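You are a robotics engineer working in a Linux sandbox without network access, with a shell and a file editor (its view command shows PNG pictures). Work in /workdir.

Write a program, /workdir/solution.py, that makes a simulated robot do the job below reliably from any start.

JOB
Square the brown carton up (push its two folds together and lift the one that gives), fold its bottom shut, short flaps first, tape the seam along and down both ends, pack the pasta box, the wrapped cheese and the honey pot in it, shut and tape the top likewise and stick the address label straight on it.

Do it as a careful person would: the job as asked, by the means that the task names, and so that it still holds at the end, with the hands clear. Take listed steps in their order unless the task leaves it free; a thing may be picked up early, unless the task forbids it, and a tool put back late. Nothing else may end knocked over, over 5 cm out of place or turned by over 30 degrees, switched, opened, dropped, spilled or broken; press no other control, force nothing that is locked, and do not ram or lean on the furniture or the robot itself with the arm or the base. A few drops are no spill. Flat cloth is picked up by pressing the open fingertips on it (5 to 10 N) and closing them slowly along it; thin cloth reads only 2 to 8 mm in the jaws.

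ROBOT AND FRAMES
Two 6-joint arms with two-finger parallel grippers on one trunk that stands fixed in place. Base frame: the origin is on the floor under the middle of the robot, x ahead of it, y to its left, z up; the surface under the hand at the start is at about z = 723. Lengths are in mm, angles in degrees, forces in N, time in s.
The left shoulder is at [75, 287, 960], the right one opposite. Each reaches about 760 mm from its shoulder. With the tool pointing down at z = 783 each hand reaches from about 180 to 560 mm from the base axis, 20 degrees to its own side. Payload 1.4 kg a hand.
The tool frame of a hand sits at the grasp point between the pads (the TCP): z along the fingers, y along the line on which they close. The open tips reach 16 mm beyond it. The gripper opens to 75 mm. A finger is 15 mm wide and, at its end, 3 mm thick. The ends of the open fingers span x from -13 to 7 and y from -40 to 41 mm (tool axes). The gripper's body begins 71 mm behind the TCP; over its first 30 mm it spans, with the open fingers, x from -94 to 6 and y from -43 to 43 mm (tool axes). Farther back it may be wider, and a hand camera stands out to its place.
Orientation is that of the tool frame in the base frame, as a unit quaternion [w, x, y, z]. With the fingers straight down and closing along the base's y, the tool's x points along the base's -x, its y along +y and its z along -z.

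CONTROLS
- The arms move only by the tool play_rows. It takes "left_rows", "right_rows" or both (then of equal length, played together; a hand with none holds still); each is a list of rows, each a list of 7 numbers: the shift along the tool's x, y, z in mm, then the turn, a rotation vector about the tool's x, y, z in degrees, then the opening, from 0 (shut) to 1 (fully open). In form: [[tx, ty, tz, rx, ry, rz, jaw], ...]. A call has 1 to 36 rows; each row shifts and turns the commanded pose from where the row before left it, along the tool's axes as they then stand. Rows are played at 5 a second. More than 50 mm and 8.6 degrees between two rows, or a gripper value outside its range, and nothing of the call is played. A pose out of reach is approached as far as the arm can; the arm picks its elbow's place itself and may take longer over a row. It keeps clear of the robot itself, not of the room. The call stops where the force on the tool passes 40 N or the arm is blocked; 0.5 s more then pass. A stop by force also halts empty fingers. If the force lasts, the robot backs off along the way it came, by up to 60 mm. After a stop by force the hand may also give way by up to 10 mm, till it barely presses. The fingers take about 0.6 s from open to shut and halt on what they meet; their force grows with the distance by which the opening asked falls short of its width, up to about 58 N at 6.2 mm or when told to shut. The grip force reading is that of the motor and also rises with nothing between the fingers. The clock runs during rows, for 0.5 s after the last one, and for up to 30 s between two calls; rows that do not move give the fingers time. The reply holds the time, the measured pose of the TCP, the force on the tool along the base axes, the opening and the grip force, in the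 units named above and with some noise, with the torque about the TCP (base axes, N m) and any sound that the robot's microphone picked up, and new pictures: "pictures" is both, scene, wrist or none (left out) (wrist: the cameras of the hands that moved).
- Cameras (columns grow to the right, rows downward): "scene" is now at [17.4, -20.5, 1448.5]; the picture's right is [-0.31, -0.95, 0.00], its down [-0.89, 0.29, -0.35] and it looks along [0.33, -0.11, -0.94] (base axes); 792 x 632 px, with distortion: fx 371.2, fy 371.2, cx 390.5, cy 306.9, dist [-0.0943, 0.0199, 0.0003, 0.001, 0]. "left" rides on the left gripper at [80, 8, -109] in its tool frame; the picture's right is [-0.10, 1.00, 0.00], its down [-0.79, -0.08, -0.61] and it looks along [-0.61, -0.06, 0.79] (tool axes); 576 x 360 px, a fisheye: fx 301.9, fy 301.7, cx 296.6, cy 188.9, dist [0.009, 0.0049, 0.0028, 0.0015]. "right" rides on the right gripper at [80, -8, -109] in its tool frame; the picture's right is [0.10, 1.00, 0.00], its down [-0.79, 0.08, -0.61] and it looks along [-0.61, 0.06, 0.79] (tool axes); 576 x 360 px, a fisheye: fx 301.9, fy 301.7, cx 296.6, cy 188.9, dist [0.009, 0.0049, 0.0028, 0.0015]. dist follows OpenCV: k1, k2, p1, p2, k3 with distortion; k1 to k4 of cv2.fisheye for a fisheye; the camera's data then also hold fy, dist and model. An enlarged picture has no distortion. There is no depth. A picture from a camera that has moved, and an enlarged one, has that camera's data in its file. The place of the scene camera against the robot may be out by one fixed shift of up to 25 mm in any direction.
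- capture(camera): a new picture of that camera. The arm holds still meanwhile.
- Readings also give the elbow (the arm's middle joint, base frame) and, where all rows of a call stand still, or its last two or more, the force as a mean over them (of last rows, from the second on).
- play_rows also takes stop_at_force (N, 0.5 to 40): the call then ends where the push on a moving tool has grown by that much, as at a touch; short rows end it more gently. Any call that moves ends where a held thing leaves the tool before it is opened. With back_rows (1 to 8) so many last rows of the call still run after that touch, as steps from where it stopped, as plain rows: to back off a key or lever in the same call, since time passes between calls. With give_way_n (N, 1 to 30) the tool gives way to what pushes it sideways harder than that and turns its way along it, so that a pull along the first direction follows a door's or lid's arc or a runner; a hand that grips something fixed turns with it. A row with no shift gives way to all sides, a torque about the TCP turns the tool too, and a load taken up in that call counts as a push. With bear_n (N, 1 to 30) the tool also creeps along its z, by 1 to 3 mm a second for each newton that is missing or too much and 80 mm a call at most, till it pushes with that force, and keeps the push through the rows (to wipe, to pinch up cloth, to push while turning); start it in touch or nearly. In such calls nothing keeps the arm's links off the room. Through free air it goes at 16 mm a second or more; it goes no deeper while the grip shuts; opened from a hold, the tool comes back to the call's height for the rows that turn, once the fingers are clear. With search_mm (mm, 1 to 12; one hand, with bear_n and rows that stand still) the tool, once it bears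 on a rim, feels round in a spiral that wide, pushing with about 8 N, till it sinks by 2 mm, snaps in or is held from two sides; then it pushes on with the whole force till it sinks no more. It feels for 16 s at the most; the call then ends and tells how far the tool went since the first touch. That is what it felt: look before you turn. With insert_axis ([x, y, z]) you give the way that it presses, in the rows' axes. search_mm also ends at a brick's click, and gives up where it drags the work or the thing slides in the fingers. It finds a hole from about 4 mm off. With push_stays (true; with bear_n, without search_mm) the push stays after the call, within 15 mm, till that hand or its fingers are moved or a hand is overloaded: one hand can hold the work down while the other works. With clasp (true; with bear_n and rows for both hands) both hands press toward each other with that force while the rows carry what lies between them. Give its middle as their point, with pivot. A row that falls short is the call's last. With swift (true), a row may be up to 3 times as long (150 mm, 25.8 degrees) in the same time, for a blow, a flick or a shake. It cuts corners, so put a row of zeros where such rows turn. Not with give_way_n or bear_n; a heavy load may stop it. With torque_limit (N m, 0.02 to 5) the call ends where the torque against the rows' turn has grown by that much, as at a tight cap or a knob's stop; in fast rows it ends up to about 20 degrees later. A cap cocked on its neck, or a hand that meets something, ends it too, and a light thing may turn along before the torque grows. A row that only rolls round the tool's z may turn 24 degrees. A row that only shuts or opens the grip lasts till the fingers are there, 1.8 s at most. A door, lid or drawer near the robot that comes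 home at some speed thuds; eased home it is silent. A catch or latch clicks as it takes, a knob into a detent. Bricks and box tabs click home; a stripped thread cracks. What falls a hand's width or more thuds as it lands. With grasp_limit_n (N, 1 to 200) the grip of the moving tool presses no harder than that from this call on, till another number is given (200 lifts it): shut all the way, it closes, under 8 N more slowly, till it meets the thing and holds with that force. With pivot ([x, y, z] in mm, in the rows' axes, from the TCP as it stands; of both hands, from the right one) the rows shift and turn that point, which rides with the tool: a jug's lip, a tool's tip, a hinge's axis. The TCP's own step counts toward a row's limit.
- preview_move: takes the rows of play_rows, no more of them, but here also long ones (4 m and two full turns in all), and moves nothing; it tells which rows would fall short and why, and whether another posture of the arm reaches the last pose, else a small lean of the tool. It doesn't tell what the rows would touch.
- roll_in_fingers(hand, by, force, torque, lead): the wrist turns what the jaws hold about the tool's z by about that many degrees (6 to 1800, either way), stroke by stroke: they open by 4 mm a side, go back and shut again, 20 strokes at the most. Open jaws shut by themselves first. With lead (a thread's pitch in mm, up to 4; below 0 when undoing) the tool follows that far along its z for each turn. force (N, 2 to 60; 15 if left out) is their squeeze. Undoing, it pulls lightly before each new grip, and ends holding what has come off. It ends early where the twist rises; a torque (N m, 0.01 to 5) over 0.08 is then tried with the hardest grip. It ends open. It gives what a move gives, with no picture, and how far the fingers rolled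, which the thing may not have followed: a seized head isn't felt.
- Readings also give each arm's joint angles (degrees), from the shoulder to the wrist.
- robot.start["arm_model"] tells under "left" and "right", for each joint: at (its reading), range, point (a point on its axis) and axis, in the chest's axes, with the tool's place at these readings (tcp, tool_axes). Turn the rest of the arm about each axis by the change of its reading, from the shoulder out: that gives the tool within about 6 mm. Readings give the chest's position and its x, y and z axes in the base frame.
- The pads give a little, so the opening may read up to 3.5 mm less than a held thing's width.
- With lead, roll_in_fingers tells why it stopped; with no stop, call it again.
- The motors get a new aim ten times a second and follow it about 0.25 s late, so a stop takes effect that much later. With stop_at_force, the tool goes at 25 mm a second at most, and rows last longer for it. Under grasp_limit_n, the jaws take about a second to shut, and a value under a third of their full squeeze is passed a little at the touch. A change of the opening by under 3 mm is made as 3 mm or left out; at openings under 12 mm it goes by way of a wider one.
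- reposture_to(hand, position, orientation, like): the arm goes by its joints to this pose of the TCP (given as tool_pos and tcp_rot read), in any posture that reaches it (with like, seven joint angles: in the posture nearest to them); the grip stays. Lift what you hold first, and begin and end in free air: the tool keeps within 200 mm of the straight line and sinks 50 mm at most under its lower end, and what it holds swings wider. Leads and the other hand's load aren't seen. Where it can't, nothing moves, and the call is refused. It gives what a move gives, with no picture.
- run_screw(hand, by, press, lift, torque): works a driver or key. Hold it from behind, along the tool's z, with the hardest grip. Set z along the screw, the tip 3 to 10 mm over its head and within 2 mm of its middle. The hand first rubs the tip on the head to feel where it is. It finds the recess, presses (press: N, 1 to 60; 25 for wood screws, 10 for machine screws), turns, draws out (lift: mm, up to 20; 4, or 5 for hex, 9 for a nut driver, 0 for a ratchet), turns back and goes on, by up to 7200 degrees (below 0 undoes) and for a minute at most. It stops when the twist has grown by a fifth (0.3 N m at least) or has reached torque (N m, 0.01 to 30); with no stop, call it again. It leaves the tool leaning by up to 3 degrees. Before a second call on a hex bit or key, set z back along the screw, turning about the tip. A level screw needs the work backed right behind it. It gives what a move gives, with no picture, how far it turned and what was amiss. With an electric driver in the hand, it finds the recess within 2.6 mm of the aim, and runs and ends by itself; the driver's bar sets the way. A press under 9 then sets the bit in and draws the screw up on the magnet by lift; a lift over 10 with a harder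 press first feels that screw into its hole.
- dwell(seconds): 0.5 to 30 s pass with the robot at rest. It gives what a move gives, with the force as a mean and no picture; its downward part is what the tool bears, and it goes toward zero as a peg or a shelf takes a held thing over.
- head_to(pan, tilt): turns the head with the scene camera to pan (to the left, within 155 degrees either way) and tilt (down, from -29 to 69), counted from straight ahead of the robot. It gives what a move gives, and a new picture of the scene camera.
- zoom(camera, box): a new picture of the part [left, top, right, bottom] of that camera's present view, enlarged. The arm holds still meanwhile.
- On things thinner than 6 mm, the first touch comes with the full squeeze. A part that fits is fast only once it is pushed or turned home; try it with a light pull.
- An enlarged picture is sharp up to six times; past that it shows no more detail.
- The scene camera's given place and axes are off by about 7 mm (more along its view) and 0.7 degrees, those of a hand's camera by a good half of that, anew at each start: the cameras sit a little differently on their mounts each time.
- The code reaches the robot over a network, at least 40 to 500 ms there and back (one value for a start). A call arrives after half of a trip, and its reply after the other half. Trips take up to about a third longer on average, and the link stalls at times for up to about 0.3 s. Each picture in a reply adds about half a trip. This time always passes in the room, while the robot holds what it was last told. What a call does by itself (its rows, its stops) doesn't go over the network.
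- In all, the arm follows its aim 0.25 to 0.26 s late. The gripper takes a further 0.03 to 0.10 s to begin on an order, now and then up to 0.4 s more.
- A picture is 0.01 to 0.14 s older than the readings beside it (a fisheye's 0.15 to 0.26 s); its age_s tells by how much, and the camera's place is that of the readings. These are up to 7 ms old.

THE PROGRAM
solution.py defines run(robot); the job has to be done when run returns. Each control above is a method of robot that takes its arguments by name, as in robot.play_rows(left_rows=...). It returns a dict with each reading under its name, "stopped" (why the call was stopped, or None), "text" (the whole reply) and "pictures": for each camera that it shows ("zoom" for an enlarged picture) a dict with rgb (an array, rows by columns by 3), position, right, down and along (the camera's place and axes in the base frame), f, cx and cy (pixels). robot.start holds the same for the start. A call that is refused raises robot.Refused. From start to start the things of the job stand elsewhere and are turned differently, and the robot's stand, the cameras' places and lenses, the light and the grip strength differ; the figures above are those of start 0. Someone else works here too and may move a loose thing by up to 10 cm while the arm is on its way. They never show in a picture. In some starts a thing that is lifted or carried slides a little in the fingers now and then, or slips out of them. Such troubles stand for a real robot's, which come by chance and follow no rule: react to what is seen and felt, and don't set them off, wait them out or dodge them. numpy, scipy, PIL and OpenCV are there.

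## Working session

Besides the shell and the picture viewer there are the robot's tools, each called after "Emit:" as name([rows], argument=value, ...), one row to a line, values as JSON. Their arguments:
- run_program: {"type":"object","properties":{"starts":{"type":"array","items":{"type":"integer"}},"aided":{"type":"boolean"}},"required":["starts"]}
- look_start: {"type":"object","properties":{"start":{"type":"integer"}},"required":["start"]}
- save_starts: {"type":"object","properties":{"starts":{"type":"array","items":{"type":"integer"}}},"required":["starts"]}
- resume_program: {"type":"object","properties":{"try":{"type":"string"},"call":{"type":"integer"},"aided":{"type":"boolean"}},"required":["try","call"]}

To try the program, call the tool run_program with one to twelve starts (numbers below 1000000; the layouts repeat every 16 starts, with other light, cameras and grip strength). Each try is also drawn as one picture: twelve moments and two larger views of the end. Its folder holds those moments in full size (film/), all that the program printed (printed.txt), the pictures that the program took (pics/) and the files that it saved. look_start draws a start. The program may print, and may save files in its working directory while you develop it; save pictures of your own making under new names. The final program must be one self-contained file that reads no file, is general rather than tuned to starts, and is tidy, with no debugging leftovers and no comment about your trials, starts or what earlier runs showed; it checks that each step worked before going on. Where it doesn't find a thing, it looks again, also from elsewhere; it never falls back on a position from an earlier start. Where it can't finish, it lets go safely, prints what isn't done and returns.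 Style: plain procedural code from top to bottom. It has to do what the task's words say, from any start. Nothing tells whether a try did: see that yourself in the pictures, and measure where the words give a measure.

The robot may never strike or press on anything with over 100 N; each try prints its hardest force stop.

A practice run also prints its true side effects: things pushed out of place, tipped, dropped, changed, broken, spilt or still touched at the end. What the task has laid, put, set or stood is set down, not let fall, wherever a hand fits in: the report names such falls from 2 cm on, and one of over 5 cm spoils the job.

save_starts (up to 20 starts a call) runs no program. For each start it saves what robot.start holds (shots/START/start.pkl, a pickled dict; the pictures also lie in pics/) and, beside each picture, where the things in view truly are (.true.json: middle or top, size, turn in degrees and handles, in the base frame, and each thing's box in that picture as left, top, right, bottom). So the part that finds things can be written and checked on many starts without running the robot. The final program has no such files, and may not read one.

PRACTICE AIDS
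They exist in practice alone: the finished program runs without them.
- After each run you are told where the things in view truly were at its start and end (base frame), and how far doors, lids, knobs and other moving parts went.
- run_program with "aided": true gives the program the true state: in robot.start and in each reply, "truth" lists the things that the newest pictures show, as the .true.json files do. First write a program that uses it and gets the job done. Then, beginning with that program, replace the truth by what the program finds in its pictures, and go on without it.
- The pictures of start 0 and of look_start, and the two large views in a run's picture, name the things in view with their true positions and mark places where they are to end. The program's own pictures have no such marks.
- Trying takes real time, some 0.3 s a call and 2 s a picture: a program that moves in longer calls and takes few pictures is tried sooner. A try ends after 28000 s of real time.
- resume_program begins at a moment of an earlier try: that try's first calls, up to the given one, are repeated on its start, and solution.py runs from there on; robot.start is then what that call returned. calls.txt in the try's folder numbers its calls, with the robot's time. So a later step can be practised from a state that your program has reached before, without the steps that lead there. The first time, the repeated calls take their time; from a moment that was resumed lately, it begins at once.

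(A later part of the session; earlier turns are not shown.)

View /workdir/pics/m.png

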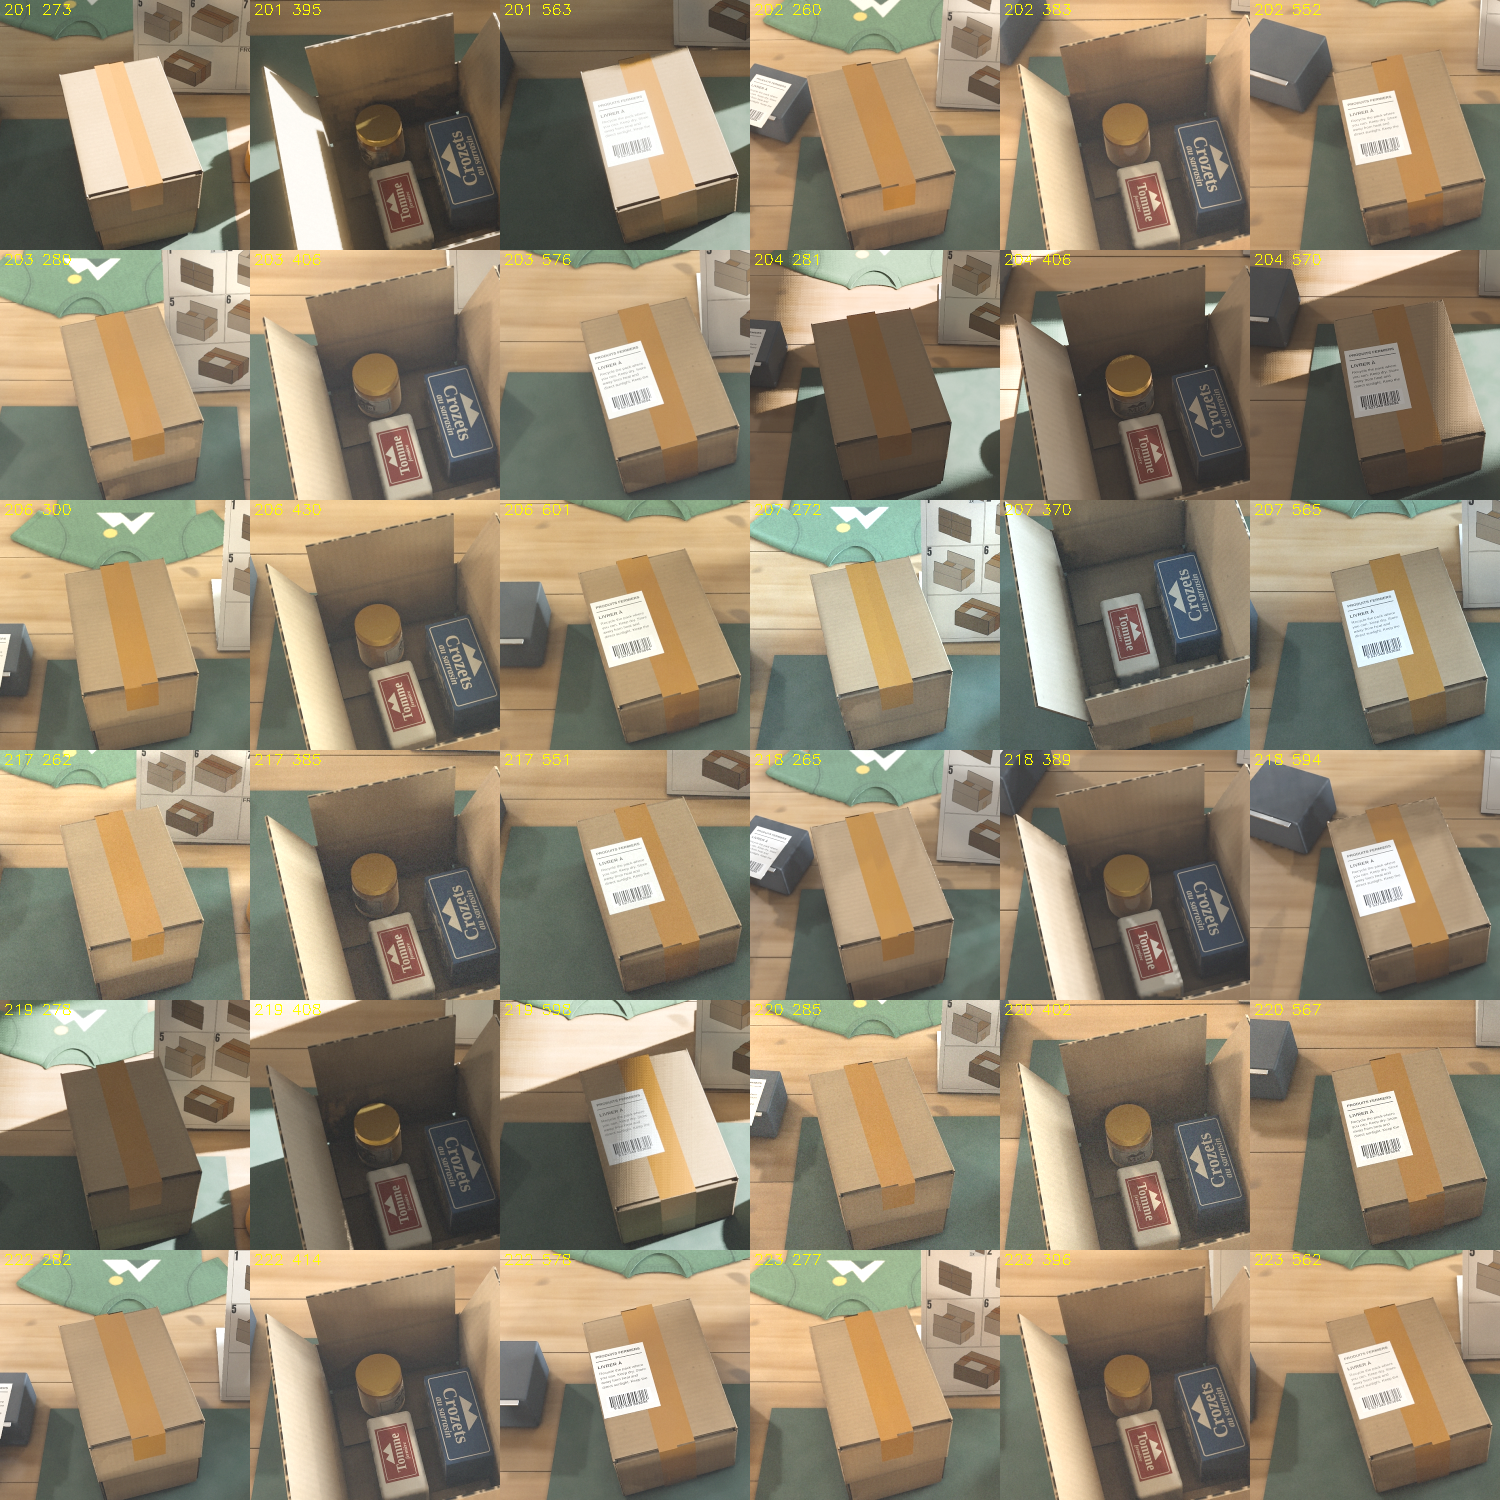

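```bash
cd /workdir; cmp solution.py solution_139.py && echo same; wc -l src/*.py solution.py; cat src/l_pack.py
```

```text
same
   187 src/a_geometry.py
   352 src/b_motion.py
   328 src/c_seeing.py
   146 src/d_calibrate.py
   154 src/e_carton.py
   159 src/f_look.py
   234 src/g_square.py
   171 src/h_turn.py
    99 src/i_flaps.py
   309 src/j_tape.py
    70 src/k_flip.py
   321 src/l_pack.py
    39 src/m_top.py
   115 src/n_label.py
    74 src/y_run.py
  2719 solution.py
  5477 total
# ---------------------------------------------------------------- packing

FLOOR = 10 - HEIGHT / 2 - BOARD / 2
# Where a finger lacks room, the hand keeps to one side of the thing or rolls away; these are its roll and that side.
DODGES = (0, 0), (0, 1), (0, -1), (8, 0), (-8, 0), (16, 0), (-16, 0), (24, 0), (-24, 0)
SIZES = {"pasta box": vec(110, 52, 60), "tipped pasta box": vec(110, 60, 52),
         "wrapped cheese": vec(100, 50, 40), "tipped cheese": vec(100, 40, 50), "overturned cheese": vec(100, 50, 40),
         "honey pot": vec(52, 52, 63), "lying pot": vec(52, 52, 63)}
# For each of the goods: its hand, its weight, how hard and how far below its top it is gripped, the hand's pitches and greatest roll
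# for that, its place in the carton (along and across), and the roll that keeps the hand off the wall there.
# The soft cheese bears only a light grip, and that holds only with the pads flat on it.
GOODS = {"pasta box": {"hand": "left", "weight": 2.0, "grip": 14, "depth": 16,
                       "pitches": (12, 18, 6, 0), "most roll": 16, "slot": (24, -34), "roll": 12},
         "wrapped cheese": {"hand": "left", "weight": 1.5, "grip": 6, "depth": 7,
                            "pitches": (10, 5, 0, -5, -10, -15), "most roll": 0, "slot": (-2, 20), "roll": 0},
         "honey pot": {"hand": "right", "weight": 1.5, "grip": 15, "depth": 16,
                       "pitches": (46, 40), "most roll": 24, "slot": (92, 22), "roll": 0}}


def spread_flaps():
    """Bends the long flaps outward, out of the hands' way."""
    def finger(hand, side, angle):
        axes = pointing(hand, 15, np.interp(angle, (-60, 0), (14, 8)), 0, yaw_of(carton))
        return flap_way(carton, side, angle, 62, axes, np.interp(angle, (-30, 0), (4, 0)), sense=-1)

    sides = {"left": LEFT, "right": RIGHT}
    for _ in range(3):
        carton = WORLD["carton"]
        for hand, side in sides.items():
            travel(hand, shifted(finger(hand, side, 17), 50 * Z), rest=0)
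        check_place()
        settle(*SIDE, within=3)
        move({hand: [finger(hand, side, angle) for angle in (17, 0, -15, -30, -45, -58)] for hand, side in sides.items()}, mm=12)
        #D tell('spread', off('left'), off('right'))
        wait(10)
        move({hand: [shifted(finger(hand, side, angle), up * Z, push=0 * Z) for angle, up in ((-40, 0), (-10, 5), (-10, 60))]
              for hand, side in sides.items()}, mm=15)
        if look_at_carton({**carton, "upper": vec(0, 0, -30, -30)}, flaps=(4, 4, 15, 15))["upper"][2:].max() < -20:
            return
    raise Trouble("the long flaps do not stay apart")


def in_carton(thing):
    """Where a thing is from the carton's middle: along, across and up."""
    return (thing["place"] - WORLD["carton"]["middle"]) @ WORLD["carton"]["axes"]


def is_inside(thing):
    return thing["place"][2] > MAT_Z and (np.abs(in_carton(thing)[:2]) < (LENGTH / 2, WIDTH / 2)).all()


def grasp_way(name, thing, yaw, pitch, roll, side):
    _, width, height = SIZES[thing["shape"]]
    place = thing["place"] + turn(Z * yaw) @ vec(0, side * ((JAW_SPAN - width) / 2 - 5), height - GOODS[name]["depth"])
    return way(place, pointing(GOODS[name]["hand"], pitch, roll, 0, yaw), JAW_SPAN, TCP)


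def best_grasp(name, thing):
    """The heading, pitch, roll and side that give the hand most room at a thing."""
    def worth(choice):
        grasp = grasp_way(name, thing, *choice)
        return ease(GOODS[name]["hand"], [grasp, drawn_back(grasp, 65, 15)], solids) - abs(choice[2]) / 6

    (length, width, _), solids = SIZES[thing["shape"]], surroundings(but=name) + carton_solids()
    yaws = sorted(thing["yaw"] + vec(-180, 0, 180) if length > width else np.arange(-105, 46, 15), key=abs)
    dodges = [dodge for dodge in DODGES if abs(dodge[0]) <= GOODS[name]["most roll"]]
    return choose([(yaw, pitch, *dodge) for dodge in dodges for pitch in GOODS[name]["pitches"] for yaw in yaws], worth, 5)


def nudge_clear(name, thing, worth):
    """Pushes a thing along the table, if that gives the hand more room at it; tells whether it did."""
    hand, size = GOODS[name]["hand"], SIZES[thing["shape"]]
    solids = surroundings(but=name) + carton_solids()

    def ways(face, distance, spin, pitch):
        ahead, back = turn(Z * (thing["yaw"] + 90 * face)) @ X, size[face % 2] / 2
        axes = pointing(hand, pitch, yaw=wrapped(heading(ahead) + spin))
        return [way(thing["place"] + ahead * (along - back) + Z * up, axes, 0)
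                for along, up in ((-28, 100), (-28, 16), (distance - 8, 16), (distance - 28, 24), (distance - 28, 100))]

    def gain(push):
        shift = turn(Z * (thing["yaw"] + 90 * push[0])) @ X * push[1]
        points = placed(thing["shape"], thing["place"] + shift, thing["axes"])[0]
        if gap_to_solids(np.column_stack([points, np.zeros(len(points))]), solids) < 5 or points[:, 0].min() < WORLD["mat"][0] - 180:
            return -np.inf
        return min(best_grasp(name, {**thing, "place": thing["place"] + shift})[1], 2 + stance_for(push)[1]) - worth

    def stance_for(push):
        return choose(list(itertools.product((90, -90, 0, 180), (0, 15, -15))), lambda stance: ease(hand, ways(*push, *stance), solids), 4)

    push, value = choose([(face, distance) for distance in (35, 60, 90) for face in range(4)], gain, 5 - worth)
    #D print('  nudge', push, value)
    if value < 3:
        return False
    path = ways(*push, *stance_for(push)[0])
    travel(hand, path[0], rest=1.2)
    if confirmed(hand, name):
        settle(hand, within=2)
        move({hand: path[1:]}, mm=9)
        look_at_carton(flaps=(4, 4, 8, 8))
    return True


def close_on(name, grasp, slack):
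    """Closes the fingers on one of the goods; gives it as it lies between them, or nothing if it is not caught."""
    hand, over = GOODS[name]["hand"], drawn_back(grasp, 65, 15)
    travel(hand, over, rest=1.2)
    thing = confirmed(hand, name)
    if not thing:
        return None
    grasp = shifted(grasp, thing["place"] - WORLD["things"][name]["place"])
    move({hand: [drawn_back(grasp, 25, 12)]}, mm=12, rest=0.4)
    settle(hand, within=1.5)
    if norm(lag(hand)) < 8 and confirmed(hand, name):
        move({hand: [grasp]}, mm=8, rest=0.4)
        #D print('  down', off(hand))
        if lag(hand)[2] < 6 and norm(lag(hand)) < 11:
            settle(hand, within=2)
            move({hand: [aim(hand, jaw=0)]}, grasp_limit_n=GOODS[name]["grip"], rest=1.2)
        #D tell('grip', read_gap(hand), off(hand), LINK['reading'][hand + '_finger_force'])
        if abs(read_gap(hand) - SIZES[thing["shape"]][1] + 1) < slack:
            return thing
        WORLD["fallen"].add(name)
        move({hand: [aim(hand, jaw=JAW_SPAN)]}, rest=0.8)
    move({hand: [over]}, mm=12)
    return None


def lift(name, foot, own, home):
    """Notes the pose that one of the goods has in the hand, and where it can be set down; then lifts it."""
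    hand, size = GOODS[name]["hand"], SIZES[WORLD["things"][name]["shape"]]
    length, width, height = size
    balls = np.array([(x, 0, z, 27) for x in np.linspace(-1, 1, 4) * (length / 2 - 22) for z in (22, height - 22)])
    ARM[hand]["load"] = {"name": name, "weight": GOODS[name]["weight"], "middle": foot + own @ Z * height / 2,
                         "balls": carried(balls, foot, own), "pose": (foot, own), "size": size, "least gap": width - 8}
    WORLD["homes"][name] = {**WORLD["things"].pop(name), **home}
    top = 170 if is_inside(WORLD["homes"][name]) else 80
    lifts = [[aim(hand, aside + up * Z) for up in (8, 45, top)] for aside in (0 * X, -15 * X, 15 * X, -15 * Y, 15 * Y)]
    move({hand: [aim(hand, 8 * Z)] + choose(lifts, lambda path: ease(hand, path, surroundings()), 3)[0]}, mm=10, rest=0.4)


def raise_pot(name, pot):
    """Stands the lying pot up: the hand takes it pitched one way, and sets it down pitched the other way."""
    def grasp(place, pitch, yaw):
        return way(place, pointing(hand, pitch, yaw=yaw), JAW_SPAN, TCP)

    def worth(point):
        return ease(hand, [point, drawn_back(point, 65, 15)], surroundings(but=name) + carton_solids())

    hand, spot = GOODS[name]["hand"], vec(*WORLD["homes"].get(name, pot)["place"][:2], TABLE_Z)
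    takes = {pitch: grasp(pot["place"] + pot["axes"] @ vec(8, 0, 29), pitch, pot["yaw"] + 180 * (pitch > 0))
             for pitch in (46, -35, 35, -25, 25, -17, -10)}
    pitch, room = choose(takes, lambda pitch: worth(takes[pitch]), 3)
    if room < -3:
        raise Trouble(f"the fingers find no room at the lying {name}")
    down = choose([grasp(spot + 42 * Z, np.clip(pitch - 90 * np.sign(pitch), -42, 56), yaw) for yaw in range(-180, 180, 20)], worth, 15)[0]
    #D print('  upright', pot['yaw'], pitch, worth(takes[pitch]), worth(down))
    pot = close_on(name, takes[pitch], 5)
    if pot:
        foot = takes[pitch]["axes"].T @ (pot["place"] + pot["axes"] @ vec(-31.5, 0, 26) - where(hand, TCP))
        own = takes[pitch]["axes"].T @ pot["axes"] @ turn(Y * 90)
        axes = down["axes"] @ own
        lift(name, foot, own, {"place": spot + 22 * norm(axes[2, :2]) * Z, "axes": axes, "solids": placed(name, spot, np.eye(3))[2]})
        put_back(hand)
    WORLD["fallen"].add(name)


def pick_up(name, thing):
    """Takes one of the goods from where it lies; tells whether it is in the hand."""
    hand = GOODS[name]["hand"]
    if thing["shape"] == "lying pot":
        raise_pot(name, thing)
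        return False
    (yaw, pitch, roll, side), worth = best_grasp(name, thing)
    #D print('  grasp', name, yaw, pitch, roll, worth, side)
    if worth < 1 and not is_inside(thing) and nudge_clear(name, thing, worth):
        return False
    if worth < (-8 if is_inside(thing) else -4):
        raise Trouble(f"the fingers find no room at the {name}")
    thing = close_on(name, grasp_way(name, thing, yaw, pitch, roll, side), 5 + abs(roll) / 3)
    if thing:
        own = pointing(hand, pitch).T
        lift(name, own @ (turn(-Z * yaw) @ (thing["place"] - where(hand, TCP)) * (1, 0, 1)), own, {"axes": turn(Z * yaw)})
        ARM[hand]["load"]["up"] = own @ Z
        #D held(name, 'lifted')
    return bool(thing)


def slot_way(name, up=0, back=0):
    """The hand with one of the goods over its place on the carton's floor.

    The thing may tilt a little for the hand's sake, and more if the wrist would else lean ahead onto the far flap.
    A tilted thing slides back as it is let go, so it is held farther ahead.
    """
    goods, carton = GOODS[name], WORLD["carton"]
    (foot, own), size = (ARM[goods["hand"]]["load"][key] for key in ("pose", "size"))
    lean = goods["pitches"][0] - np.degrees(np.arcsin(own[2, 0]))
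    pitch, aloft = np.clip(lean, -8, max(8, lean - 10)), np.interp(up, (70, 185), (0, 14))
    tilt = turn(-X * SIDE[goods["hand"]] * (goods["roll"] + aloft)) @ turn(-Y * (pitch + aloft / 2))
    place = vec(*goods["slot"], FLOOR) + vec(max(lean - 8, 0) / 2 - back, 0, up + np.abs(tilt[2, :2]) @ size[:2] / 2)
    return way(carton["middle"] + carton["axes"] @ place, carton["axes"] @ tilt @ own.T, 0, foot)


def put_in(name):
    hand, back = GOODS[name]["hand"], max(GOODS[name]["slot"][0] - 60, 0)
    travel(hand, slot_way(name, 185, back))
    track_carton(WORLD["carton"])
    #D held(name, 'aloft')
    path = [slot_way(name, 185, back), slot_way(name, 100, back), slot_way(name, 70)]
    move({hand: path[1:]}, mm=14, rest=0.4)
    settle(hand, within=1.5)
    #D held(name, 'over')
    move({hand: [slot_way(name, 12)]}, mm=9, rest=0.4)
    #D held(name, 'near')
    if norm(lag(hand)) < 6:
        settle(hand, within=2.5)
    move({hand: [slot_way(name, -1)]}, mm=4, rest=0.4)
    jaw, ARM[hand]["load"] = ARM[hand]["load"]["size"][1] + 9, None
    move({hand: [aim(hand)]}, rest=0.2)
    #D tell('low', off(hand), force(hand), read_gap(hand), truly_in(name))
    move({hand: [aim(hand, jaw=jaw)]}, rest=0.8)
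    move({hand: [{**point, "jaw": jaw} for point in path[::-1]]}, mm=14)


def seen_inside(name, form):
    """One of the goods as it lies in the carton, or nothing if it isn't seen near its place there."""
    carton = look_at_carton(flaps=(4, 4, 6, 6))
    slot = carton["middle"] + carton["axes"] @ vec(*GOODS[name]["slot"], FLOOR)
    yaws = yaw_of(carton) + np.arange(-18, 19, 6) if len(ZONES[name][2]) > 1 else [0]
    thing = locate(scene_picture(slot + 50 * Z, 140), form, slot, 36, yaws, 4, slot[2], carton_solids())
    #D print('  inside', name, in_carton(thing), thing['yaw'] - yaw_of(carton), '%.2f %.2f' % (thing['share'], thing['colour']), thing['count'], truly_in(name)); shot('in', slot, 170)
    return thing if likeness(thing) > 0.5 else None


def find_goods(name):
    """Finds one of the goods. Once it may have fallen, the carton's floor is searched first."""
    if name in WORLD["fallen"]:
        floor = look_at_carton(flaps=(6, 6, 12, 12))["middle"] + FLOOR * Z
        picture = scene_picture(floor + 50 * Z, 190)
        thing = max((locate(picture, form, floor, (100, 70), yaws, 4, floor[2], carton_solids())
                     for form, yaws in [(name, ZONES[name][2])] + TUMBLES[name]), key=likeness)
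        #D stash('fallen' + name[:3], picture=picture, rgb=(np.exp(picture['light']) - 12).clip(0, 255).astype(np.uint8), carton=WORLD['carton']); e = placed(thing['shape'], thing['place'], thing['axes'], picture['eye']); save('floor', picture, e[0], e[2]); print('  floor', thing['shape'], in_carton(thing), thing['yaw'] - yaw_of(WORLD['carton']), '%.2f %.2f' % (thing['share'], thing['colour']), thing['count'], truly_in(name))
        if likeness(thing) > 0.6 and thing["colour"] > 0.3 and is_inside(thing):
            WORLD["things"][name] = thing
            return thing
    return find_thing(name)


def lies_in_place(name, thing):
    along, across = in_carton(thing)[:2] - GOODS[name]["slot"]
    askew = abs(wrapped(thing["yaw"] - yaw_of(WORLD["carton"]), 180)) if len(ZONES[name][2]) > 1 else 0
    return is_inside(thing) and abs(along) < 30 and abs(across) < 36 and askew < 20


def push_to_wall(pasta):
    """Slides the pasta box against the right wall, which leaves room for the fingers beside it."""
    carton, (along, across, _) = WORLD["carton"], in_carton(pasta)

    def finger(across, up, newtons=0):
        place = carton["middle"] + carton["axes"] @ vec(np.clip(along, 12, 32), across, FLOOR + up)
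        return way(place, pointing("left", 12, 14, 0, yaw_of(carton)), 0, vec(-1, -3, 16), -newtons * carton["axes"][:, 1])

    travel("left", finger(across + 44, 190))
    move({"left": [finger(across + 44, 18)]}, mm=16, rest=0.4)
    move({"left": [finger(-27, 18, 2)]}, mm=6, rest=0.4)
    #D tell('pushed', off('left'), truly_in('pasta box'))
    move({"left": [finger(-8, 25), finger(0, 190)]}, mm=16)


def slide_to_middle(cheese):
    """Slides the cheese along the carton, if it lies in the way of the near flap or of the pot."""
    carton, (along, across, _) = WORLD["carton"], in_carton(cheese)

    def fingers(ahead, up, jaw):
        place, aloft = carton["middle"] + carton["axes"] @ vec(ahead, across + 1, FLOOR + 31 + up), np.interp(up, (60, 180), (0, 14))
        return way(place, pointing("left", 10 + aloft / 2, aloft, 0, cheese["yaw"]), jaw, TCP)

    if abs(along) > 9:
        first, last = max(along, 0), max(-along, 0) - 6 * np.sign(along)
        travel("left", fingers(first, 180, 64))
        move({"left": [fingers(first, 60, 64), fingers(first, 32, 64)]}, mm=14, rest=0.4)
        settle("left", within=1.5)
        move({"left": [fingers(first, 0, 64)]}, mm=6, rest=0.4)
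        #D tell('slide down', off('left'), force('left'), truly_in('wrapped cheese'))
        move({"left": [fingers(first, 0, 0)]}, grasp_limit_n=GOODS["wrapped cheese"]["grip"], rest=1.2)
        move({"left": [fingers(last, 0, 0)]}, mm=4, rest=0.4)
        #D tell('slid', off('left'), force('left'), read_gap('left'), truly_in('wrapped cheese'))
        move({"left": [fingers(last, 0, 60)]}, rest=0.8)
        move({"left": [fingers(last, 60, 60), fingers(0, 180, 60)]}, mm=14)
        #D tell('after', truly_in('wrapped cheese'), truly_in('pasta box'))


def pack_one(name):
    """Gets one of the goods to its place. What has fallen into the carton is taken up and set down anew, if the fingers have room."""
    for attempt in range(6):
        thing = find_goods(name)
        if thing["shape"] == "lying pot" and is_inside(thing):
            WORLD["undone"].append("standing the honey pot upright in it")
            return WORLD["things"].pop(name)
        if lies_in_place(name, thing) and (attempt or best_grasp(name, thing)[1] < -3):
            return WORLD["things"].pop(name)
        if pick_up(name, thing):
            put_in(name)
            thing = seen_inside(name, thing["shape"])
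            if thing:
                return thing
            WORLD["fallen"].add(name)
    raise Trouble(f"the {name} does not get into the carton")


def pack():
    if WORLD["carton"]["upper"][2:].max() > -20:
        spread_flaps()
    for name in GOODS:
        if name not in WORLD["placed"]:
            thing = pack_one(name)
            WORLD["placed"].append(name)
            if name == "pasta box":
                push_to_wall(thing)
            elif name == "wrapped cheese":
                slide_to_middle(thing)
```

```bash
cd /workdir; ls runs/140_start207/ ; ls runs/140_start207/pics | tail -80 | tr '\n' ' '; echo; tail -30 runs/140_start207/printed.txt; cat dev/off.py
```

```text
calls.txt
film
film.png
pics
printed.txt
solution.py
338_zoom.json 338_zoom.png 339_zoom.json 339_zoom.png 346_zoom.json 346_zoom.png 347_zoom.json 347_zoom.png 349_left.json 349_left.png 352_left.json 352_left.png 358_zoom.json 358_zoom.png 369_zoom.json 369_zoom.png 370_zoom.json 370_zoom.png 371_zoom.json 371_zoom.png 372_zoom.json 372_zoom.png 374_right.json 374_right.png 377_right.json 377_right.png 388_zoom.json 388_zoom.png 389_zoom.json 389_zoom.png 391_zoom.json 391_zoom.png 393_zoom.json 393_zoom.png 406_zoom.json 406_zoom.png 409_zoom.json 409_zoom.png 425_zoom.json 425_zoom.png 439_zoom.json 439_zoom.png 440_zoom.json 440_zoom.png 441_zoom.json 441_zoom.png 443_right.json 443_right.png 448_right.json 448_right.png 450_right.json 450_right.png 452_zoom.json 452_zoom.png 457_zoom.json 457_zoom.png 461_right.json 461_right.png 486_zoom.json 486_zoom.png 495_right.json 495_right.png 496_zoom.json 496_zoom.png 523_zoom.json 523_zoom.png 524_zoom.json 524_zoom.png 525_zoom.json 525_zoom.png 526_zoom.json 526_zoom.png 528_zoom.json 528_zoom.png 539_zoom.json 539_zoom.png 564_zoom.json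 564_zoom.png 565_zoom.json 565_zoom.png 
Trouble while packing it: the right hand has lost its hold.
Not done: standing the honey pot upright in it.
"offline helper: load(run, mark) gives the module with that state"
import re,glob,pickle,types,numpy as np
np.set_printoptions(precision=1,suppress=True,linewidth=200)
def load(run,mark):
    src=''.join(open(f).read().rstrip('\n')+'\n\n\n' for f in sorted(glob.glob('/workdir/src/[a-y]_*.py')))
    S=types.ModuleType('S'); exec(re.sub(r'(?m)^ *#D .*\n','',src),S.__dict__)
    st=pickle.load(open(f'/workdir/runs/{run}/mark_{mark}.pkl','rb'))
    for h in S.SIDE: S.ARM[h].update(st['ARM'][h])
    S.WORLD.update(st['WORLD']); return S
import json,cv2
from scipy.spatial.transform import Rotation
def fake(S,**ways):
    r={}
    for h,w in ways.items():
        p,R=S.chain(h,S.joints_at(h,w))[:2]; r[h+'_tool_pos']=list(p); r[h+'_tcp_rot']=list(np.roll(Rotation.from_matrix(R).as_quat(),1)); r[h+'_finger_gap']=w['jaw'] or 0
    S.LINK['reading']=r
def pic(S,f,hand=None):
    d=json.load(open(f[:-4]+'.json')); d['rgb']=cv2.imread(f)[:,:,::-1].copy(); return S.picture_from(d,hand),d['rgb'][:,:,::-1].copy()
def draw(S,im,p,c,col=(0,255,255)):
    e=S.carton_edges(c,S.bent_creases(c))
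    for u,v in S.project(p,e[0][S.in_view(p,e[0],e[2])]): cv2.circle(im,(int(u*8),int(v*8)),10,col,-1,cv2.LINE_AA,3)
```

```bash
cd /workdir; cat src/c_seeing.py; cat src/y_run.py
```

```text
# ---------------------------------------------------------------- pictures

def picture_from(data, hand=None):
    """A picture with its camera set where it truly is, its slopes, and the parts of the robot in its way."""
    eye, axes = vec(*data["position"]), np.column_stack([data["right"], data["down"], data["along"]])
    light = np.log(cv2.GaussianBlur(data["rgb"].astype(np.float32), (0, 0), 1.1) + 12)
    channels = np.dstack([light.mean(2), 2.5 * (light[..., 0] - light[..., 1]), 2 * (light[..., 1] - light[..., 2])])
    balls = {h: body_balls(h, read_joints(h), read_gap(h), loaded=False) for h in SIDE}
    picture = {"light": light, "slopes": [cv2.Sobel(channels, cv2.CV_32F, 1 - k, k, scale=1 / 8) for k in (0, 1)],
               "size": vec(*light.shape[1::-1]), "focal": vec(data["f"], data.get("fy", data["f"])),
               "centre": vec(data["cx"], data["cy"]), "dist": data.get("dist"), "fisheye": data.get("model") == "fisheye"}
    if hand is None:
        picture.update(eye=WORLD["scene"][0] @ eye + WORLD["scene"][1], axes=WORLD["scene"][0] @ axes)
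    else:
        place, tool = read_pose(hand)
        picture.update(hand=hand, joints=read_joints(hand), mount=(tool.T @ (eye - place), tool.T @ axes))
        picture["eye"], picture["axes"] = hand_camera(picture, ARM[hand]["errors"])
        balls[hand] = balls[hand][3:]
    return {**picture, "robot": np.vstack(list(balls.values()))}


def hand_camera(picture, errors):
    """Place and axes of a hand's camera; the last six errors are those of its mount."""
    place, tool = true_pose(picture["hand"], picture["joints"], errors)
    return place + tool @ (picture["mount"][0] + errors[11:14]), tool @ turn(errors[14:17]) @ picture["mount"][1]


def project(picture, points):
    seen = (points - picture["eye"]) @ picture["axes"]
    flat, k = seen[..., :2], picture["dist"]
    if picture["fisheye"]:
        radius = norm(flat)[..., None] + 1e-9
        angle = np.arctan2(radius, seen[..., 2:])
        flat = flat / radius * angle * np.polyval([*k[::-1], 1], angle ** 2)
    else:
        flat = flat / np.maximum(seen[..., 2:], 1)
        if k is not None and len(k):
            flat = flat * np.polyval([k[1], k[0], 1], (flat ** 2).sum(-1, keepdims=True))
    return picture["centre"] + picture["focal"] * flat


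def scene_picture(place, half):
    """An enlarged picture from the scene camera that reaches `half` mm to either side of a place."""
    whole = WORLD["view"]
    reach = np.minimum(half * whole["focal"][0] / ((place - whole["eye"]) @ whole["axes"][:, 2]), whole["size"] / 2 - 1)
    middle = np.clip(project(whole, place), reach, whole["size"] - reach)
    box = [int(v) for v in (*(middle - reach), *(middle + reach))]
    return picture_from(call("zoom", camera="scene", box=box)["pictures"]["zoom"])


def hand_picture(hand):
    return picture_from(call("capture", camera=hand)["pictures"][hand], hand)


def in_view(picture, points, solids):
    """Which points are in the picture, and behind neither the solids nor the robot."""
    pixels, rays = project(picture, points), points - picture["eye"]
    seen = (pixels > 3).all(1) & (pixels < picture["size"] - 4).all(1) & (rays @ picture["axes"][:, 2] > 10)
    for middle, axes, half in solids:
        start, step, half = (picture["eye"] - middle) @ axes, rays @ axes + 1e-9, np.maximum(half - 0.8, 0.05)
        a, b = (-half - start) / step, (half - start) / step
        enter, leave = np.minimum(a, b).max(1), np.maximum(a, b).min(1)
        seen &= (enter >= leave) | (enter > 1 - 2 / norm(rays)) | (leave < 0)
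    to_balls, length = picture["robot"][:, :3] - picture["eye"], norm(rays)[:, None]
    along = rays / length @ to_balls.T
    nearest = np.clip(along, 0, length)
    return seen & ((to_balls ** 2).sum(1) - 2 * nearest * along + nearest ** 2 > (picture["robot"][:, 3] + 3) ** 2).all(1)


def normals_in(picture, points, tangents):
    """The pixels of edge points, and the edges' normals there."""
    pixels = project(picture, points)
    run = project(picture, points + tangents) - pixels
    return pixels, run[:, ::-1] * (1, -1) / (norm(run)[:, None] + 1e-9)


def clearness(slope):
    slope = np.maximum(slope, 0)
    return slope ** 2 / (slope ** 2 + 0.02 ** 2)


def edge_peaks(picture, pixels, normals, reach, count):
    """Offsets (px) and clearness of the clearest edges along the normals through the pixels."""
    steps, tangents = np.arange(-reach - 1, reach + 2), normals[:, ::-1] * (-1, 1)
    spots = pixels[:, None] + normals[:, None] * steps[:, None]
    gx, gy = (np.mean([cv2.remap(slope, (spots + side * tangents[:, None]).astype(np.float32), None, cv2.INTER_LINEAR)
                       for side in (-3, 0, 3)], 0) for slope in picture["slopes"])
    across, along = (norm(gx * d[:, 0, None, None] + gy * d[:, 1, None, None]) for d in (normals, tangents))
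    before, here, after = across[:, :-2], across[:, 1:-1], across[:, 2:]
    height = np.where((here > before) & (here >= after), here - 1.5 * along[:, 1:-1], 0)
    offset = np.clip(steps[1:-1] + 0.5 * (before - after) / np.minimum(before - 2 * here + after, -1e-9), -reach, reach)
    best = np.argsort(-height, 1)[:, :count]
    return np.take_along_axis(offset, best, 1), clearness(np.take_along_axis(height, best, 1))


def fit(picture, model, guess, spread, tries=150):
    """Finds the values, within about `spread` of the guess, that lay a model's edges on those in the picture.

    model(values) gives edge points, their tangents and the solids that may hide them. The result holds
    the values, their covariance, the count of points in view and the share of these that met an edge.
    """
    dice, eye = np.random.default_rng(0), np.eye(len(guess))
    found = np.zeros(len(guess))
    for stage, (widest, starts) in enumerate(((70, tries), (25, tries // 2), (6, 8), (4, 8))):
        values = guess + found * spread
        points, tangents, solids = model(values)
        seen = in_view(picture, points, solids)
        if seen.sum() < 8:
            return {"values": values, "covariance": np.diag(spread ** 2), "count": 0, "share": 0.0}
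        pixels, normals = normals_in(picture, points[seen], tangents[seen])
        gain = np.column_stack([((project(picture, model(values + 0.01 * spread * e)[0][seen]) - pixels) * normals).sum(1)
                                for e in eye]) / 0.01
        reach = int(np.clip(2.2 * np.percentile(norm(gain), 75), 4, widest))
        offsets, clear = edge_peaks(picture, pixels, normals, reach, 7 if stage < 2 else 3)
        squares = (gain[:, :, None] * gain[:, None, :]).reshape(len(gain), -1)
        trials = dice.normal(size=(starts, len(guess)))
        trials *= (1, dice.random(trials.shape) < 0.3, 0.05, 0.03)[stage]
        trials[0] = 0
        for blur in ((7, 7, 5, 5, 3.5, 3.5, 2.5, 2.5, 1.8, 1.8), (4, 3, 2.5, 2.5, 1.8, 1.8), (2.5, 1.8, 1.3, 1.3, 1.3))[min(stage, 2)]:
            weights = clear * np.exp(-0.5 * ((offsets - (trials @ gain.T)[..., None]) / blur) ** 2)
            targets, weights = offsets[np.arange(len(gain)), weights.argmax(2)], weights.max(2)
            best = (weights.sum(1) - ((trials + found) ** 2).sum(1)).argmax()
            firmness = (weights @ squares).reshape(-1, *eye.shape) / blur ** 2 + 2 * eye
            trials = np.linalg.solve(firmness, ((weights * targets) @ gain / blur ** 2 - 2 * found)[..., None])[..., 0]
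        found = found + trials[best]
    return {"values": guess + found * spread, "covariance": np.linalg.inv(firmness[best]) * np.outer(spread, spread),
            "count": int(seen.sum()), "share": float(weights[best].mean())}


def edge_maps(picture, slack):
    """For eight directions, how clear an edge runs that way within `slack` pixels of each pixel."""
    gx, gy = picture["slopes"]
    xx, xy, yy = (cv2.blur((a * b).sum(2), (3, 3)) for a, b in ((gx, gx), (gx, gy), (gy, gy)))
    maps = []
    for angle in np.arange(8) * 22.5:
        across = np.maximum(xx * cos(angle) ** 2 + xy * sin(2 * angle) + yy * sin(angle) ** 2, 0)
        clear = clearness(np.sqrt(across) - 2.5 * np.sqrt(np.maximum(xx + yy - across, 0))).astype(np.float32)
        maps.append(cv2.GaussianBlur(cv2.dilate(clear, np.ones((slack + 1,) * 2)), (0, 0), 0.4 * slack + 0.3))
    return np.array(maps)


def direction_of(normals):
    return np.round(heading(normals.T) / 22.5).astype(int) % 8


def pixel_values(picture, layers, layer, points):
    """The values of the given layers at the points' pixels; NaN outside the picture."""
    pixels = project(picture, points) + 0.5
    inside = ((pixels > 0) & (pixels < picture["size"])).all(-1)
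    pixels = (pixels * inside[..., None]).astype(int)
    return np.where(inside, layers[layer, pixels[..., 1], pixels[..., 0]], np.nan)


def mean_seen(values, unseen):
    return np.nan_to_num(values, nan=unseen).mean(-1)


def colour_contrast(picture, colour, inside, outside):
    """How far, from 0 to 1, the points inside have more of a colour than those outside."""
    layer = (picture["light"] @ colour)[None]
    more = pixel_values(picture, layer, 0, inside) - pixel_values(picture, layer, 0, outside)
    return mean_seen(np.clip(more, -0.5, 1), 0)


def redness(picture, points):
    return pixel_values(picture, (picture["light"] @ (X - Y))[None], 0, points)


def search(picture, model, middle, reach, yaws, step, paint=None, count=4):
    """The places and turns, within `reach` of the middle, at which a model suits the picture best.

    model(x, y, yaw) gives edges as for fit, and paint(x, y, yaw) what colour_contrast takes.
    """
    xs, ys = (np.arange(-(r // step), r // step + 1) * step for r in np.broadcast_to(reach, 2))
    shifts = np.array([(x, y, 0) for x in xs for y in ys], float)[:, None]
    maps = edge_maps(picture, int(step * picture["focal"][0] / norm(vec(*middle[:2], MAT_Z) - picture["eye"])) + 1)
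    scores = []
    for yaw in yaws:
        points, tangents, solids = model(*middle[:2], yaw)
        seen = in_view({**picture, "robot": picture["robot"][:0], "centre": picture["centre"] + 5e3,
                        "size": picture["size"] + 1e4}, points, solids)
        points, tangents = points[seen], tangents[seen]
        direction = direction_of(normals_in(picture, points, tangents)[1])
        scores.append(mean_seen(pixel_values(picture, maps, direction, points + shifts), 0.1))
        if paint:
            colour, inside, outside = paint(*middle[:2], yaw)
            scores[-1] += 0.4 * colour_contrast(picture, colour, inside + shifts, outside + shifts)
    scores, spots = np.array(scores), []
    for _ in range(count):
        k, i = np.unravel_index(scores.argmax(), scores.shape)
        spots.append(vec(*(middle[:2] + shifts[i, 0, :2]), yaws[k]))
        scores[np.ix_(np.abs(np.array(yaws) - yaws[k]) < 12, norm(shifts[:, 0] - shifts[i, 0]) < 3.5 * step)] = -9
    return spots


# ---------------------------------------------------------------- shapes

def lines(ends, spacing=9):
    """Points and tangents spread along lines."""
    points, tangents = [], []
    for a, b in np.array(ends, float):
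        count = max(1, round(norm(b - a) / spacing))
        points += [a + (b - a) * (k + 0.5) / count for k in range(count)]
        tangents += [unit(b - a)] * count
    return np.array(points), np.array(tangents)


def rectangle(a, b, z, x=0):
    corners = [(x - a, -b, z), (x + a, -b, z), (x + a, b, z), (x - a, b, z)]
    return list(zip(corners, corners[1:] + corners[:1]))


def circle(x, y, z, radius, count=24):
    corners = [(x + radius * cos(a), y + radius * sin(a), z) for a in np.arange(count) * 360 / count]
    return list(zip(corners, corners[1:] + corners[:1]))


def post(x, y, low, high, radius):
    """Solids that together come close to an upright cylinder."""
    return [(vec(x, y, (low + high) / 2), turn(Z * a), vec(0.96 * radius, 0.28 * radius, (high - low) / 2)) for a in range(0, 180, 30)]


def cuboid(a, b, height):
    return rectangle(a, b, 0) + rectangle(a, b, height) + [((x, y, 0), (x, y, height)) for x in (-a, a) for y in (-b, b)]


def shape(edges, solids, colour, inside, outside, spacing=9, barrels=()):
    """A thing's looks. The points inside have more of the colour than those outside; a barrel is two ends and a radius."""
    return {"edges": lines(edges, spacing), "solids": solids, "colour": vec(*colour),
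            "inside": np.array(inside, float), "outside": np.array(outside, float), "barrels": barrels}


def tumbled(looks, place, axes, inside, outside):
    """The looks of a thing that rests on another side."""
    return {"edges": (place + looks["edges"][0] @ axes.T, looks["edges"][1] @ axes.T), "colour": looks["colour"],
            "solids": [(place + axes @ middle, axes @ own, half) for middle, own, half in looks["solids"]],
            "barrels": [(place + axes @ a, place + axes @ b, radius) for a, b, radius in looks["barrels"]],
            "inside": np.array(inside, float), "outside": np.array(outside, float)}


def ring(a, b, z, x=0, y=0):
    """Twelve points round a rectangle."""
    return [(x + a * i, y + b * j, z) for i in (-1, -0.33, 0.33, 1) for j in (-1, -0.33, 0.33, 1) if max(abs(i), abs(j)) == 1]


def flat_carton_edges():
    edges = [((-50, -202, 10), (50, -202, 10)), ((-50, 202, 5), (50, 202, 5))]
    for s in (-1, 1):
        edges += [((s * 133.3, -197, 13), (s * 133.3, 37, 13)), ((s * 129.3, 44, 12), (s * 129.3, 198, 7.5)),
                  ((s * 53, -198, 13), (s * 130, -198, 13)), ((s * 50, 199, 7), (s * 126, 199, 7)),
                  ((s * 55, 37, 13), (s * 130, 37, 13)), ((s * 52, 43, 12), (s * 126, 43, 12))]
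    return edges


ROLL, ROLLER, ROLLER_RADIUS = vec(129, 27, 29), vec(235, -34, 29), 12.0
SHAPES = {
    "mat": shape(rectangle(175, 225, 0), [], (-4, 4, 0), ring(165, 215, 0), ring(185, 235, 0), 10),
    "flat carton": shape(flat_carton_edges(), [block((-137, -208, -2), (137, 208, 5))], (4, -4, 0),
                         ring(120, 190, 12), ring(145, 215, 0), 10),
    "pasta box": shape(cuboid(55, 26, 60), [block((-55, -26, 0), (55, 26, 60))], (-1.3, 0, 1.3),
                       ring(44, 17, 60), ring(85, 65, 30), 6),
    "wrapped cheese": shape(rectangle(33, 18, 40) + rectangle(48.5, 23.5, 38.5), [block((-47, -22, 0), (47, 22, 38))],
                            (1.7, -1.7, 0), ring(24, 13, 40), ring(42, 21.5, 40), 6),
    "honey pot": shape(circle(0, 0, 63, 25) + circle(0, 0, 52, 25) + circle(0, 0, 4, 26) + circle(0, 0, 0, 21), post(0, 0, 2, 63, 25),
                       (1, 1, -2), ring(13, 13, 63)[::2] + ring(13, 13, 25)[::2], ring(55, 55, 30), 6, [(4 * Z, 48 * Z, 26)]),
    "tape gun": shape(circle(*ROLL[:2], 56, 37.5) + circle(*ROLL[:2], 56, 54) + circle(*ROLL[:2], 59, 14.5, 10)
                      + circle(*ROLLER[:2], 56, ROLLER_RADIUS, 10)
                      + [((-58, y, z), (60, y, z)) for y, z in ((-10, 43), (9.3, 15))],
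                      [block((-61, -9, 16), (65, 9, 42)), block((200, -44, 3), (246, -5, 54))] + post(*ROLL[:2], 0, 55, 54),
                      (2.5, -2.5, 0), ring(19, 19, 55, *ROLL[:2])[::2] + ring(50, 4, 44)[::2],
                      ring(50, 50, 55, *ROLL[:2])[::2] + ring(70, 45, 29)[::2]),
    "label": shape(rectangle(57, 38, 75) + rectangle(59, 60, 74, 26)[:3],
                   [block((-33, -60, 0), (85, 60, 73)), block((-57, -38, 72), (-30, 38, 74))],
                   (0.4, 0.4, 0.4), ring(36, 34, 75, 17), ring(45, 50, 75, 27), 7),
    "stuck label": shape(rectangle(57, 38, 0), [], (0, 0, 1.8), ring(52, 34, 0), ring(66, 43, 0), 6),
}
SHAPES["tipped pasta box"] = tumbled(SHAPES["pasta box"], vec(0, 30, 26), turn(X * 90), ring(44, 21, 52), ring(85, 69, 26))
SHAPES["tipped cheese"] = shape(cuboid(48.5, 19, 48), [block((-48, -18, 0), (48, 18, 47))], (0, 0, 1.2),
                                ring(40, 12, 50), ring(78, 58, 25), 6)
SHAPES["overturned cheese"] = shape(cuboid(48.5, 24, 38), [block((-48, -23, 0), (48, 23, 37))], (0, 0, 1.2),
                                    ring(40, 17, 40), ring(78, 58, 20), 6)
SHAPES["lying pot"] = tumbled(SHAPES["honey pot"], vec(-31.5, 0, 26), turn(Y * 90), ring(22, 14, 26), ring(62, 50, 26))


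def placed(name, place, axes, eye=None):
    """The edge points, tangents and solids of a thing at a pose; given an eye, also the flanks of its barrels."""
    points, tangents = SHAPES[name]["edges"]
    for a, b, radius in SHAPES[name]["barrels"] if eye is not None else ():
        aside = radius * unit(np.cross(b - a, (eye - place) @ axes - a))
        flanks = lines([(a + aside, b + aside), (a - aside, b - aside)], 6)
        points, tangents = np.vstack([points, flanks[0]]), np.vstack([tangents, flanks[1]])
    solids = [(place + axes @ middle, axes @ own, half) for middle, own, half in SHAPES[name]["solids"]]
    return place + points @ axes.T, tangents @ axes.T, solids


def painted(name, place, axes):
    return SHAPES[name]["colour"], *(place + SHAPES[name][part] @ axes.T for part in ("inside", "outside"))


def likeness(thing):
    """How well a thing was found; its colour counts only as far as its edges back it."""
    edges = thing["share"] * min(1, thing["count"] / 30)
    return edges + min(0.5 * thing["colour"], edges)


def locate(picture, name, middle, reach, yaws, step=5, floor=TABLE_Z, behind=()):
    """Looks for a thing that stands near the middle; gives its place, its turn and how well it fits.

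    A hand's camera is close enough for its error in height to show, so the height gets some slack there.
    """
    def pose(x, y, yaw, rise=0):
        return vec(x, y, floor + rise), turn(Z * yaw)

    def edges(*values):
        return placed(name, *pose(*values), picture["eye"])

    def model(values):
        points, tangents, solids = edges(*values)
        return points, tangents, solids + list(behind)

    found, spread = [], vec(step, step, 4 if len(yaws) > 1 else 0.5, 2 if "hand" in picture else 0.01)
    for spot in search(picture, edges, middle, reach, yaws, step, lambda *values: painted(name, *pose(*values))):
        result = fit(picture, model, vec(*spot, 0), spread, 40)
        place, axes = pose(*result["values"][:3])
        found.append({"shape": name, "place": place, "axes": axes, "yaw": result["values"][2], "solids": placed(name, place, axes)[2],
                      "share": result["share"], "count": result["count"],
                      "colour": float(colour_contrast(picture, *painted(name, *pose(*result["values"]))))})
    return max(found, key=likeness)
# ---------------------------------------------------------------- the job

STEPS = (("measuring the arms", calibrate), ("finding the things", survey), ("squaring the carton up", square_up),
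         ("standing it up", stand_up), ("folding its bottom shut", fold_bottom), ("taping its bottom", tape_seam),
         ("turning it over", turn_over), ("packing it", pack), ("folding its top shut", fold_top), ("taping its top", tape_seam),
         ("sticking the label on", stick_label))


def back_off(hand):
    """Ends a hand's push, lets go of a flap, and takes the hand up."""
    arm = ARM[hand]
    if has_lost_load(hand):
        WORLD["fallen"].add(arm["load"]["name"])
        arm["load"] = None
    jaw = 0 if arm["load"] else read_gap(hand) + 15 * (read_gap(hand) > 0.8)
    arm["trim"], here = np.zeros(6), way_at(hand, read_joints(hand), jaw)
    play({hand: [here]}, rest=0.8)
    if here["place"][2] < 960:
        lifts = [drawn_back(here, back, up) for up in (100, 60, 25) for back in (15, 50)]
        move({hand: [choose(lifts, lambda point: ease(hand, [point]), 1)[0]]}, mm=12)


def let_go():
    """Frees both hands after some trouble, and sets down what they hold."""
    for action, hand in itertools.product((back_off, put_back, park), ("right", "left")):
        if action is not put_back or ARM[hand]["load"] and ARM[hand]["load"]["weight"]:
            try:
                action(hand)
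            except Trouble as trouble:
                print(f"Trouble while letting go: {trouble}.")


def look_again():
    """Finds the carton after some trouble, whatever has become of it."""
    carton = WORLD["carton"]
    if carton and is_lying(carton) and max(*carton["upper"], *carton["lower"]) < 45:
        hold = hold_at(base_of(carton), yaw_of(carton))
        look_at_carton(shear=8, flaps=3, or_else=[lying_tube(hold, angle) for angle in range(4, 110, 12)], anyhow=True)
    elif carton and is_shut(carton) and not is_lying(carton):
        tops = [{**carton, "upper": upper} for upper in ((SHUT, AJAR) if WORLD["laid"] < np.inf else (AJAR, SHUT))]
        look_at_carton(tops[0], flaps=0, or_else=tops[1:], anyhow=True)
    elif carton:
        look_at_carton(shear=8, flaps=0 if is_shut(carton) else 20, anyhow=True)


def carry_out(what, step):
    """Does a step of the job, and takes it up again after trouble; tells whether it got done."""
    for attempt in range(5):
        try:
            if attempt:
                look_again()
            step()
            return True
        except Trouble as trouble:
            #D troubled(step, trouble)
            print(f"Trouble while {what}: {trouble}.")
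            let_go()
    return False


def begin(robot):
    LINK.update(robot=robot, reading=robot.start)
    for hand in SIDE:
        ARM[hand].update(errors=USUAL_ERRORS, trim=np.zeros(6), load=None, aim={"jaw": JAW_SPAN, "at": TIP})
        take_over(hand)


def run(robot):
    begin(robot)
    for number, (what, step) in enumerate(STEPS):
        if not carry_out(what, step):
            WORLD["undone"] += [what for what, _ in STEPS[number:]]
            break
    print(f"Not done: {', '.join(WORLD['undone'])}." if WORLD["undone"] else "The carton is packed, taped and labelled.")
```

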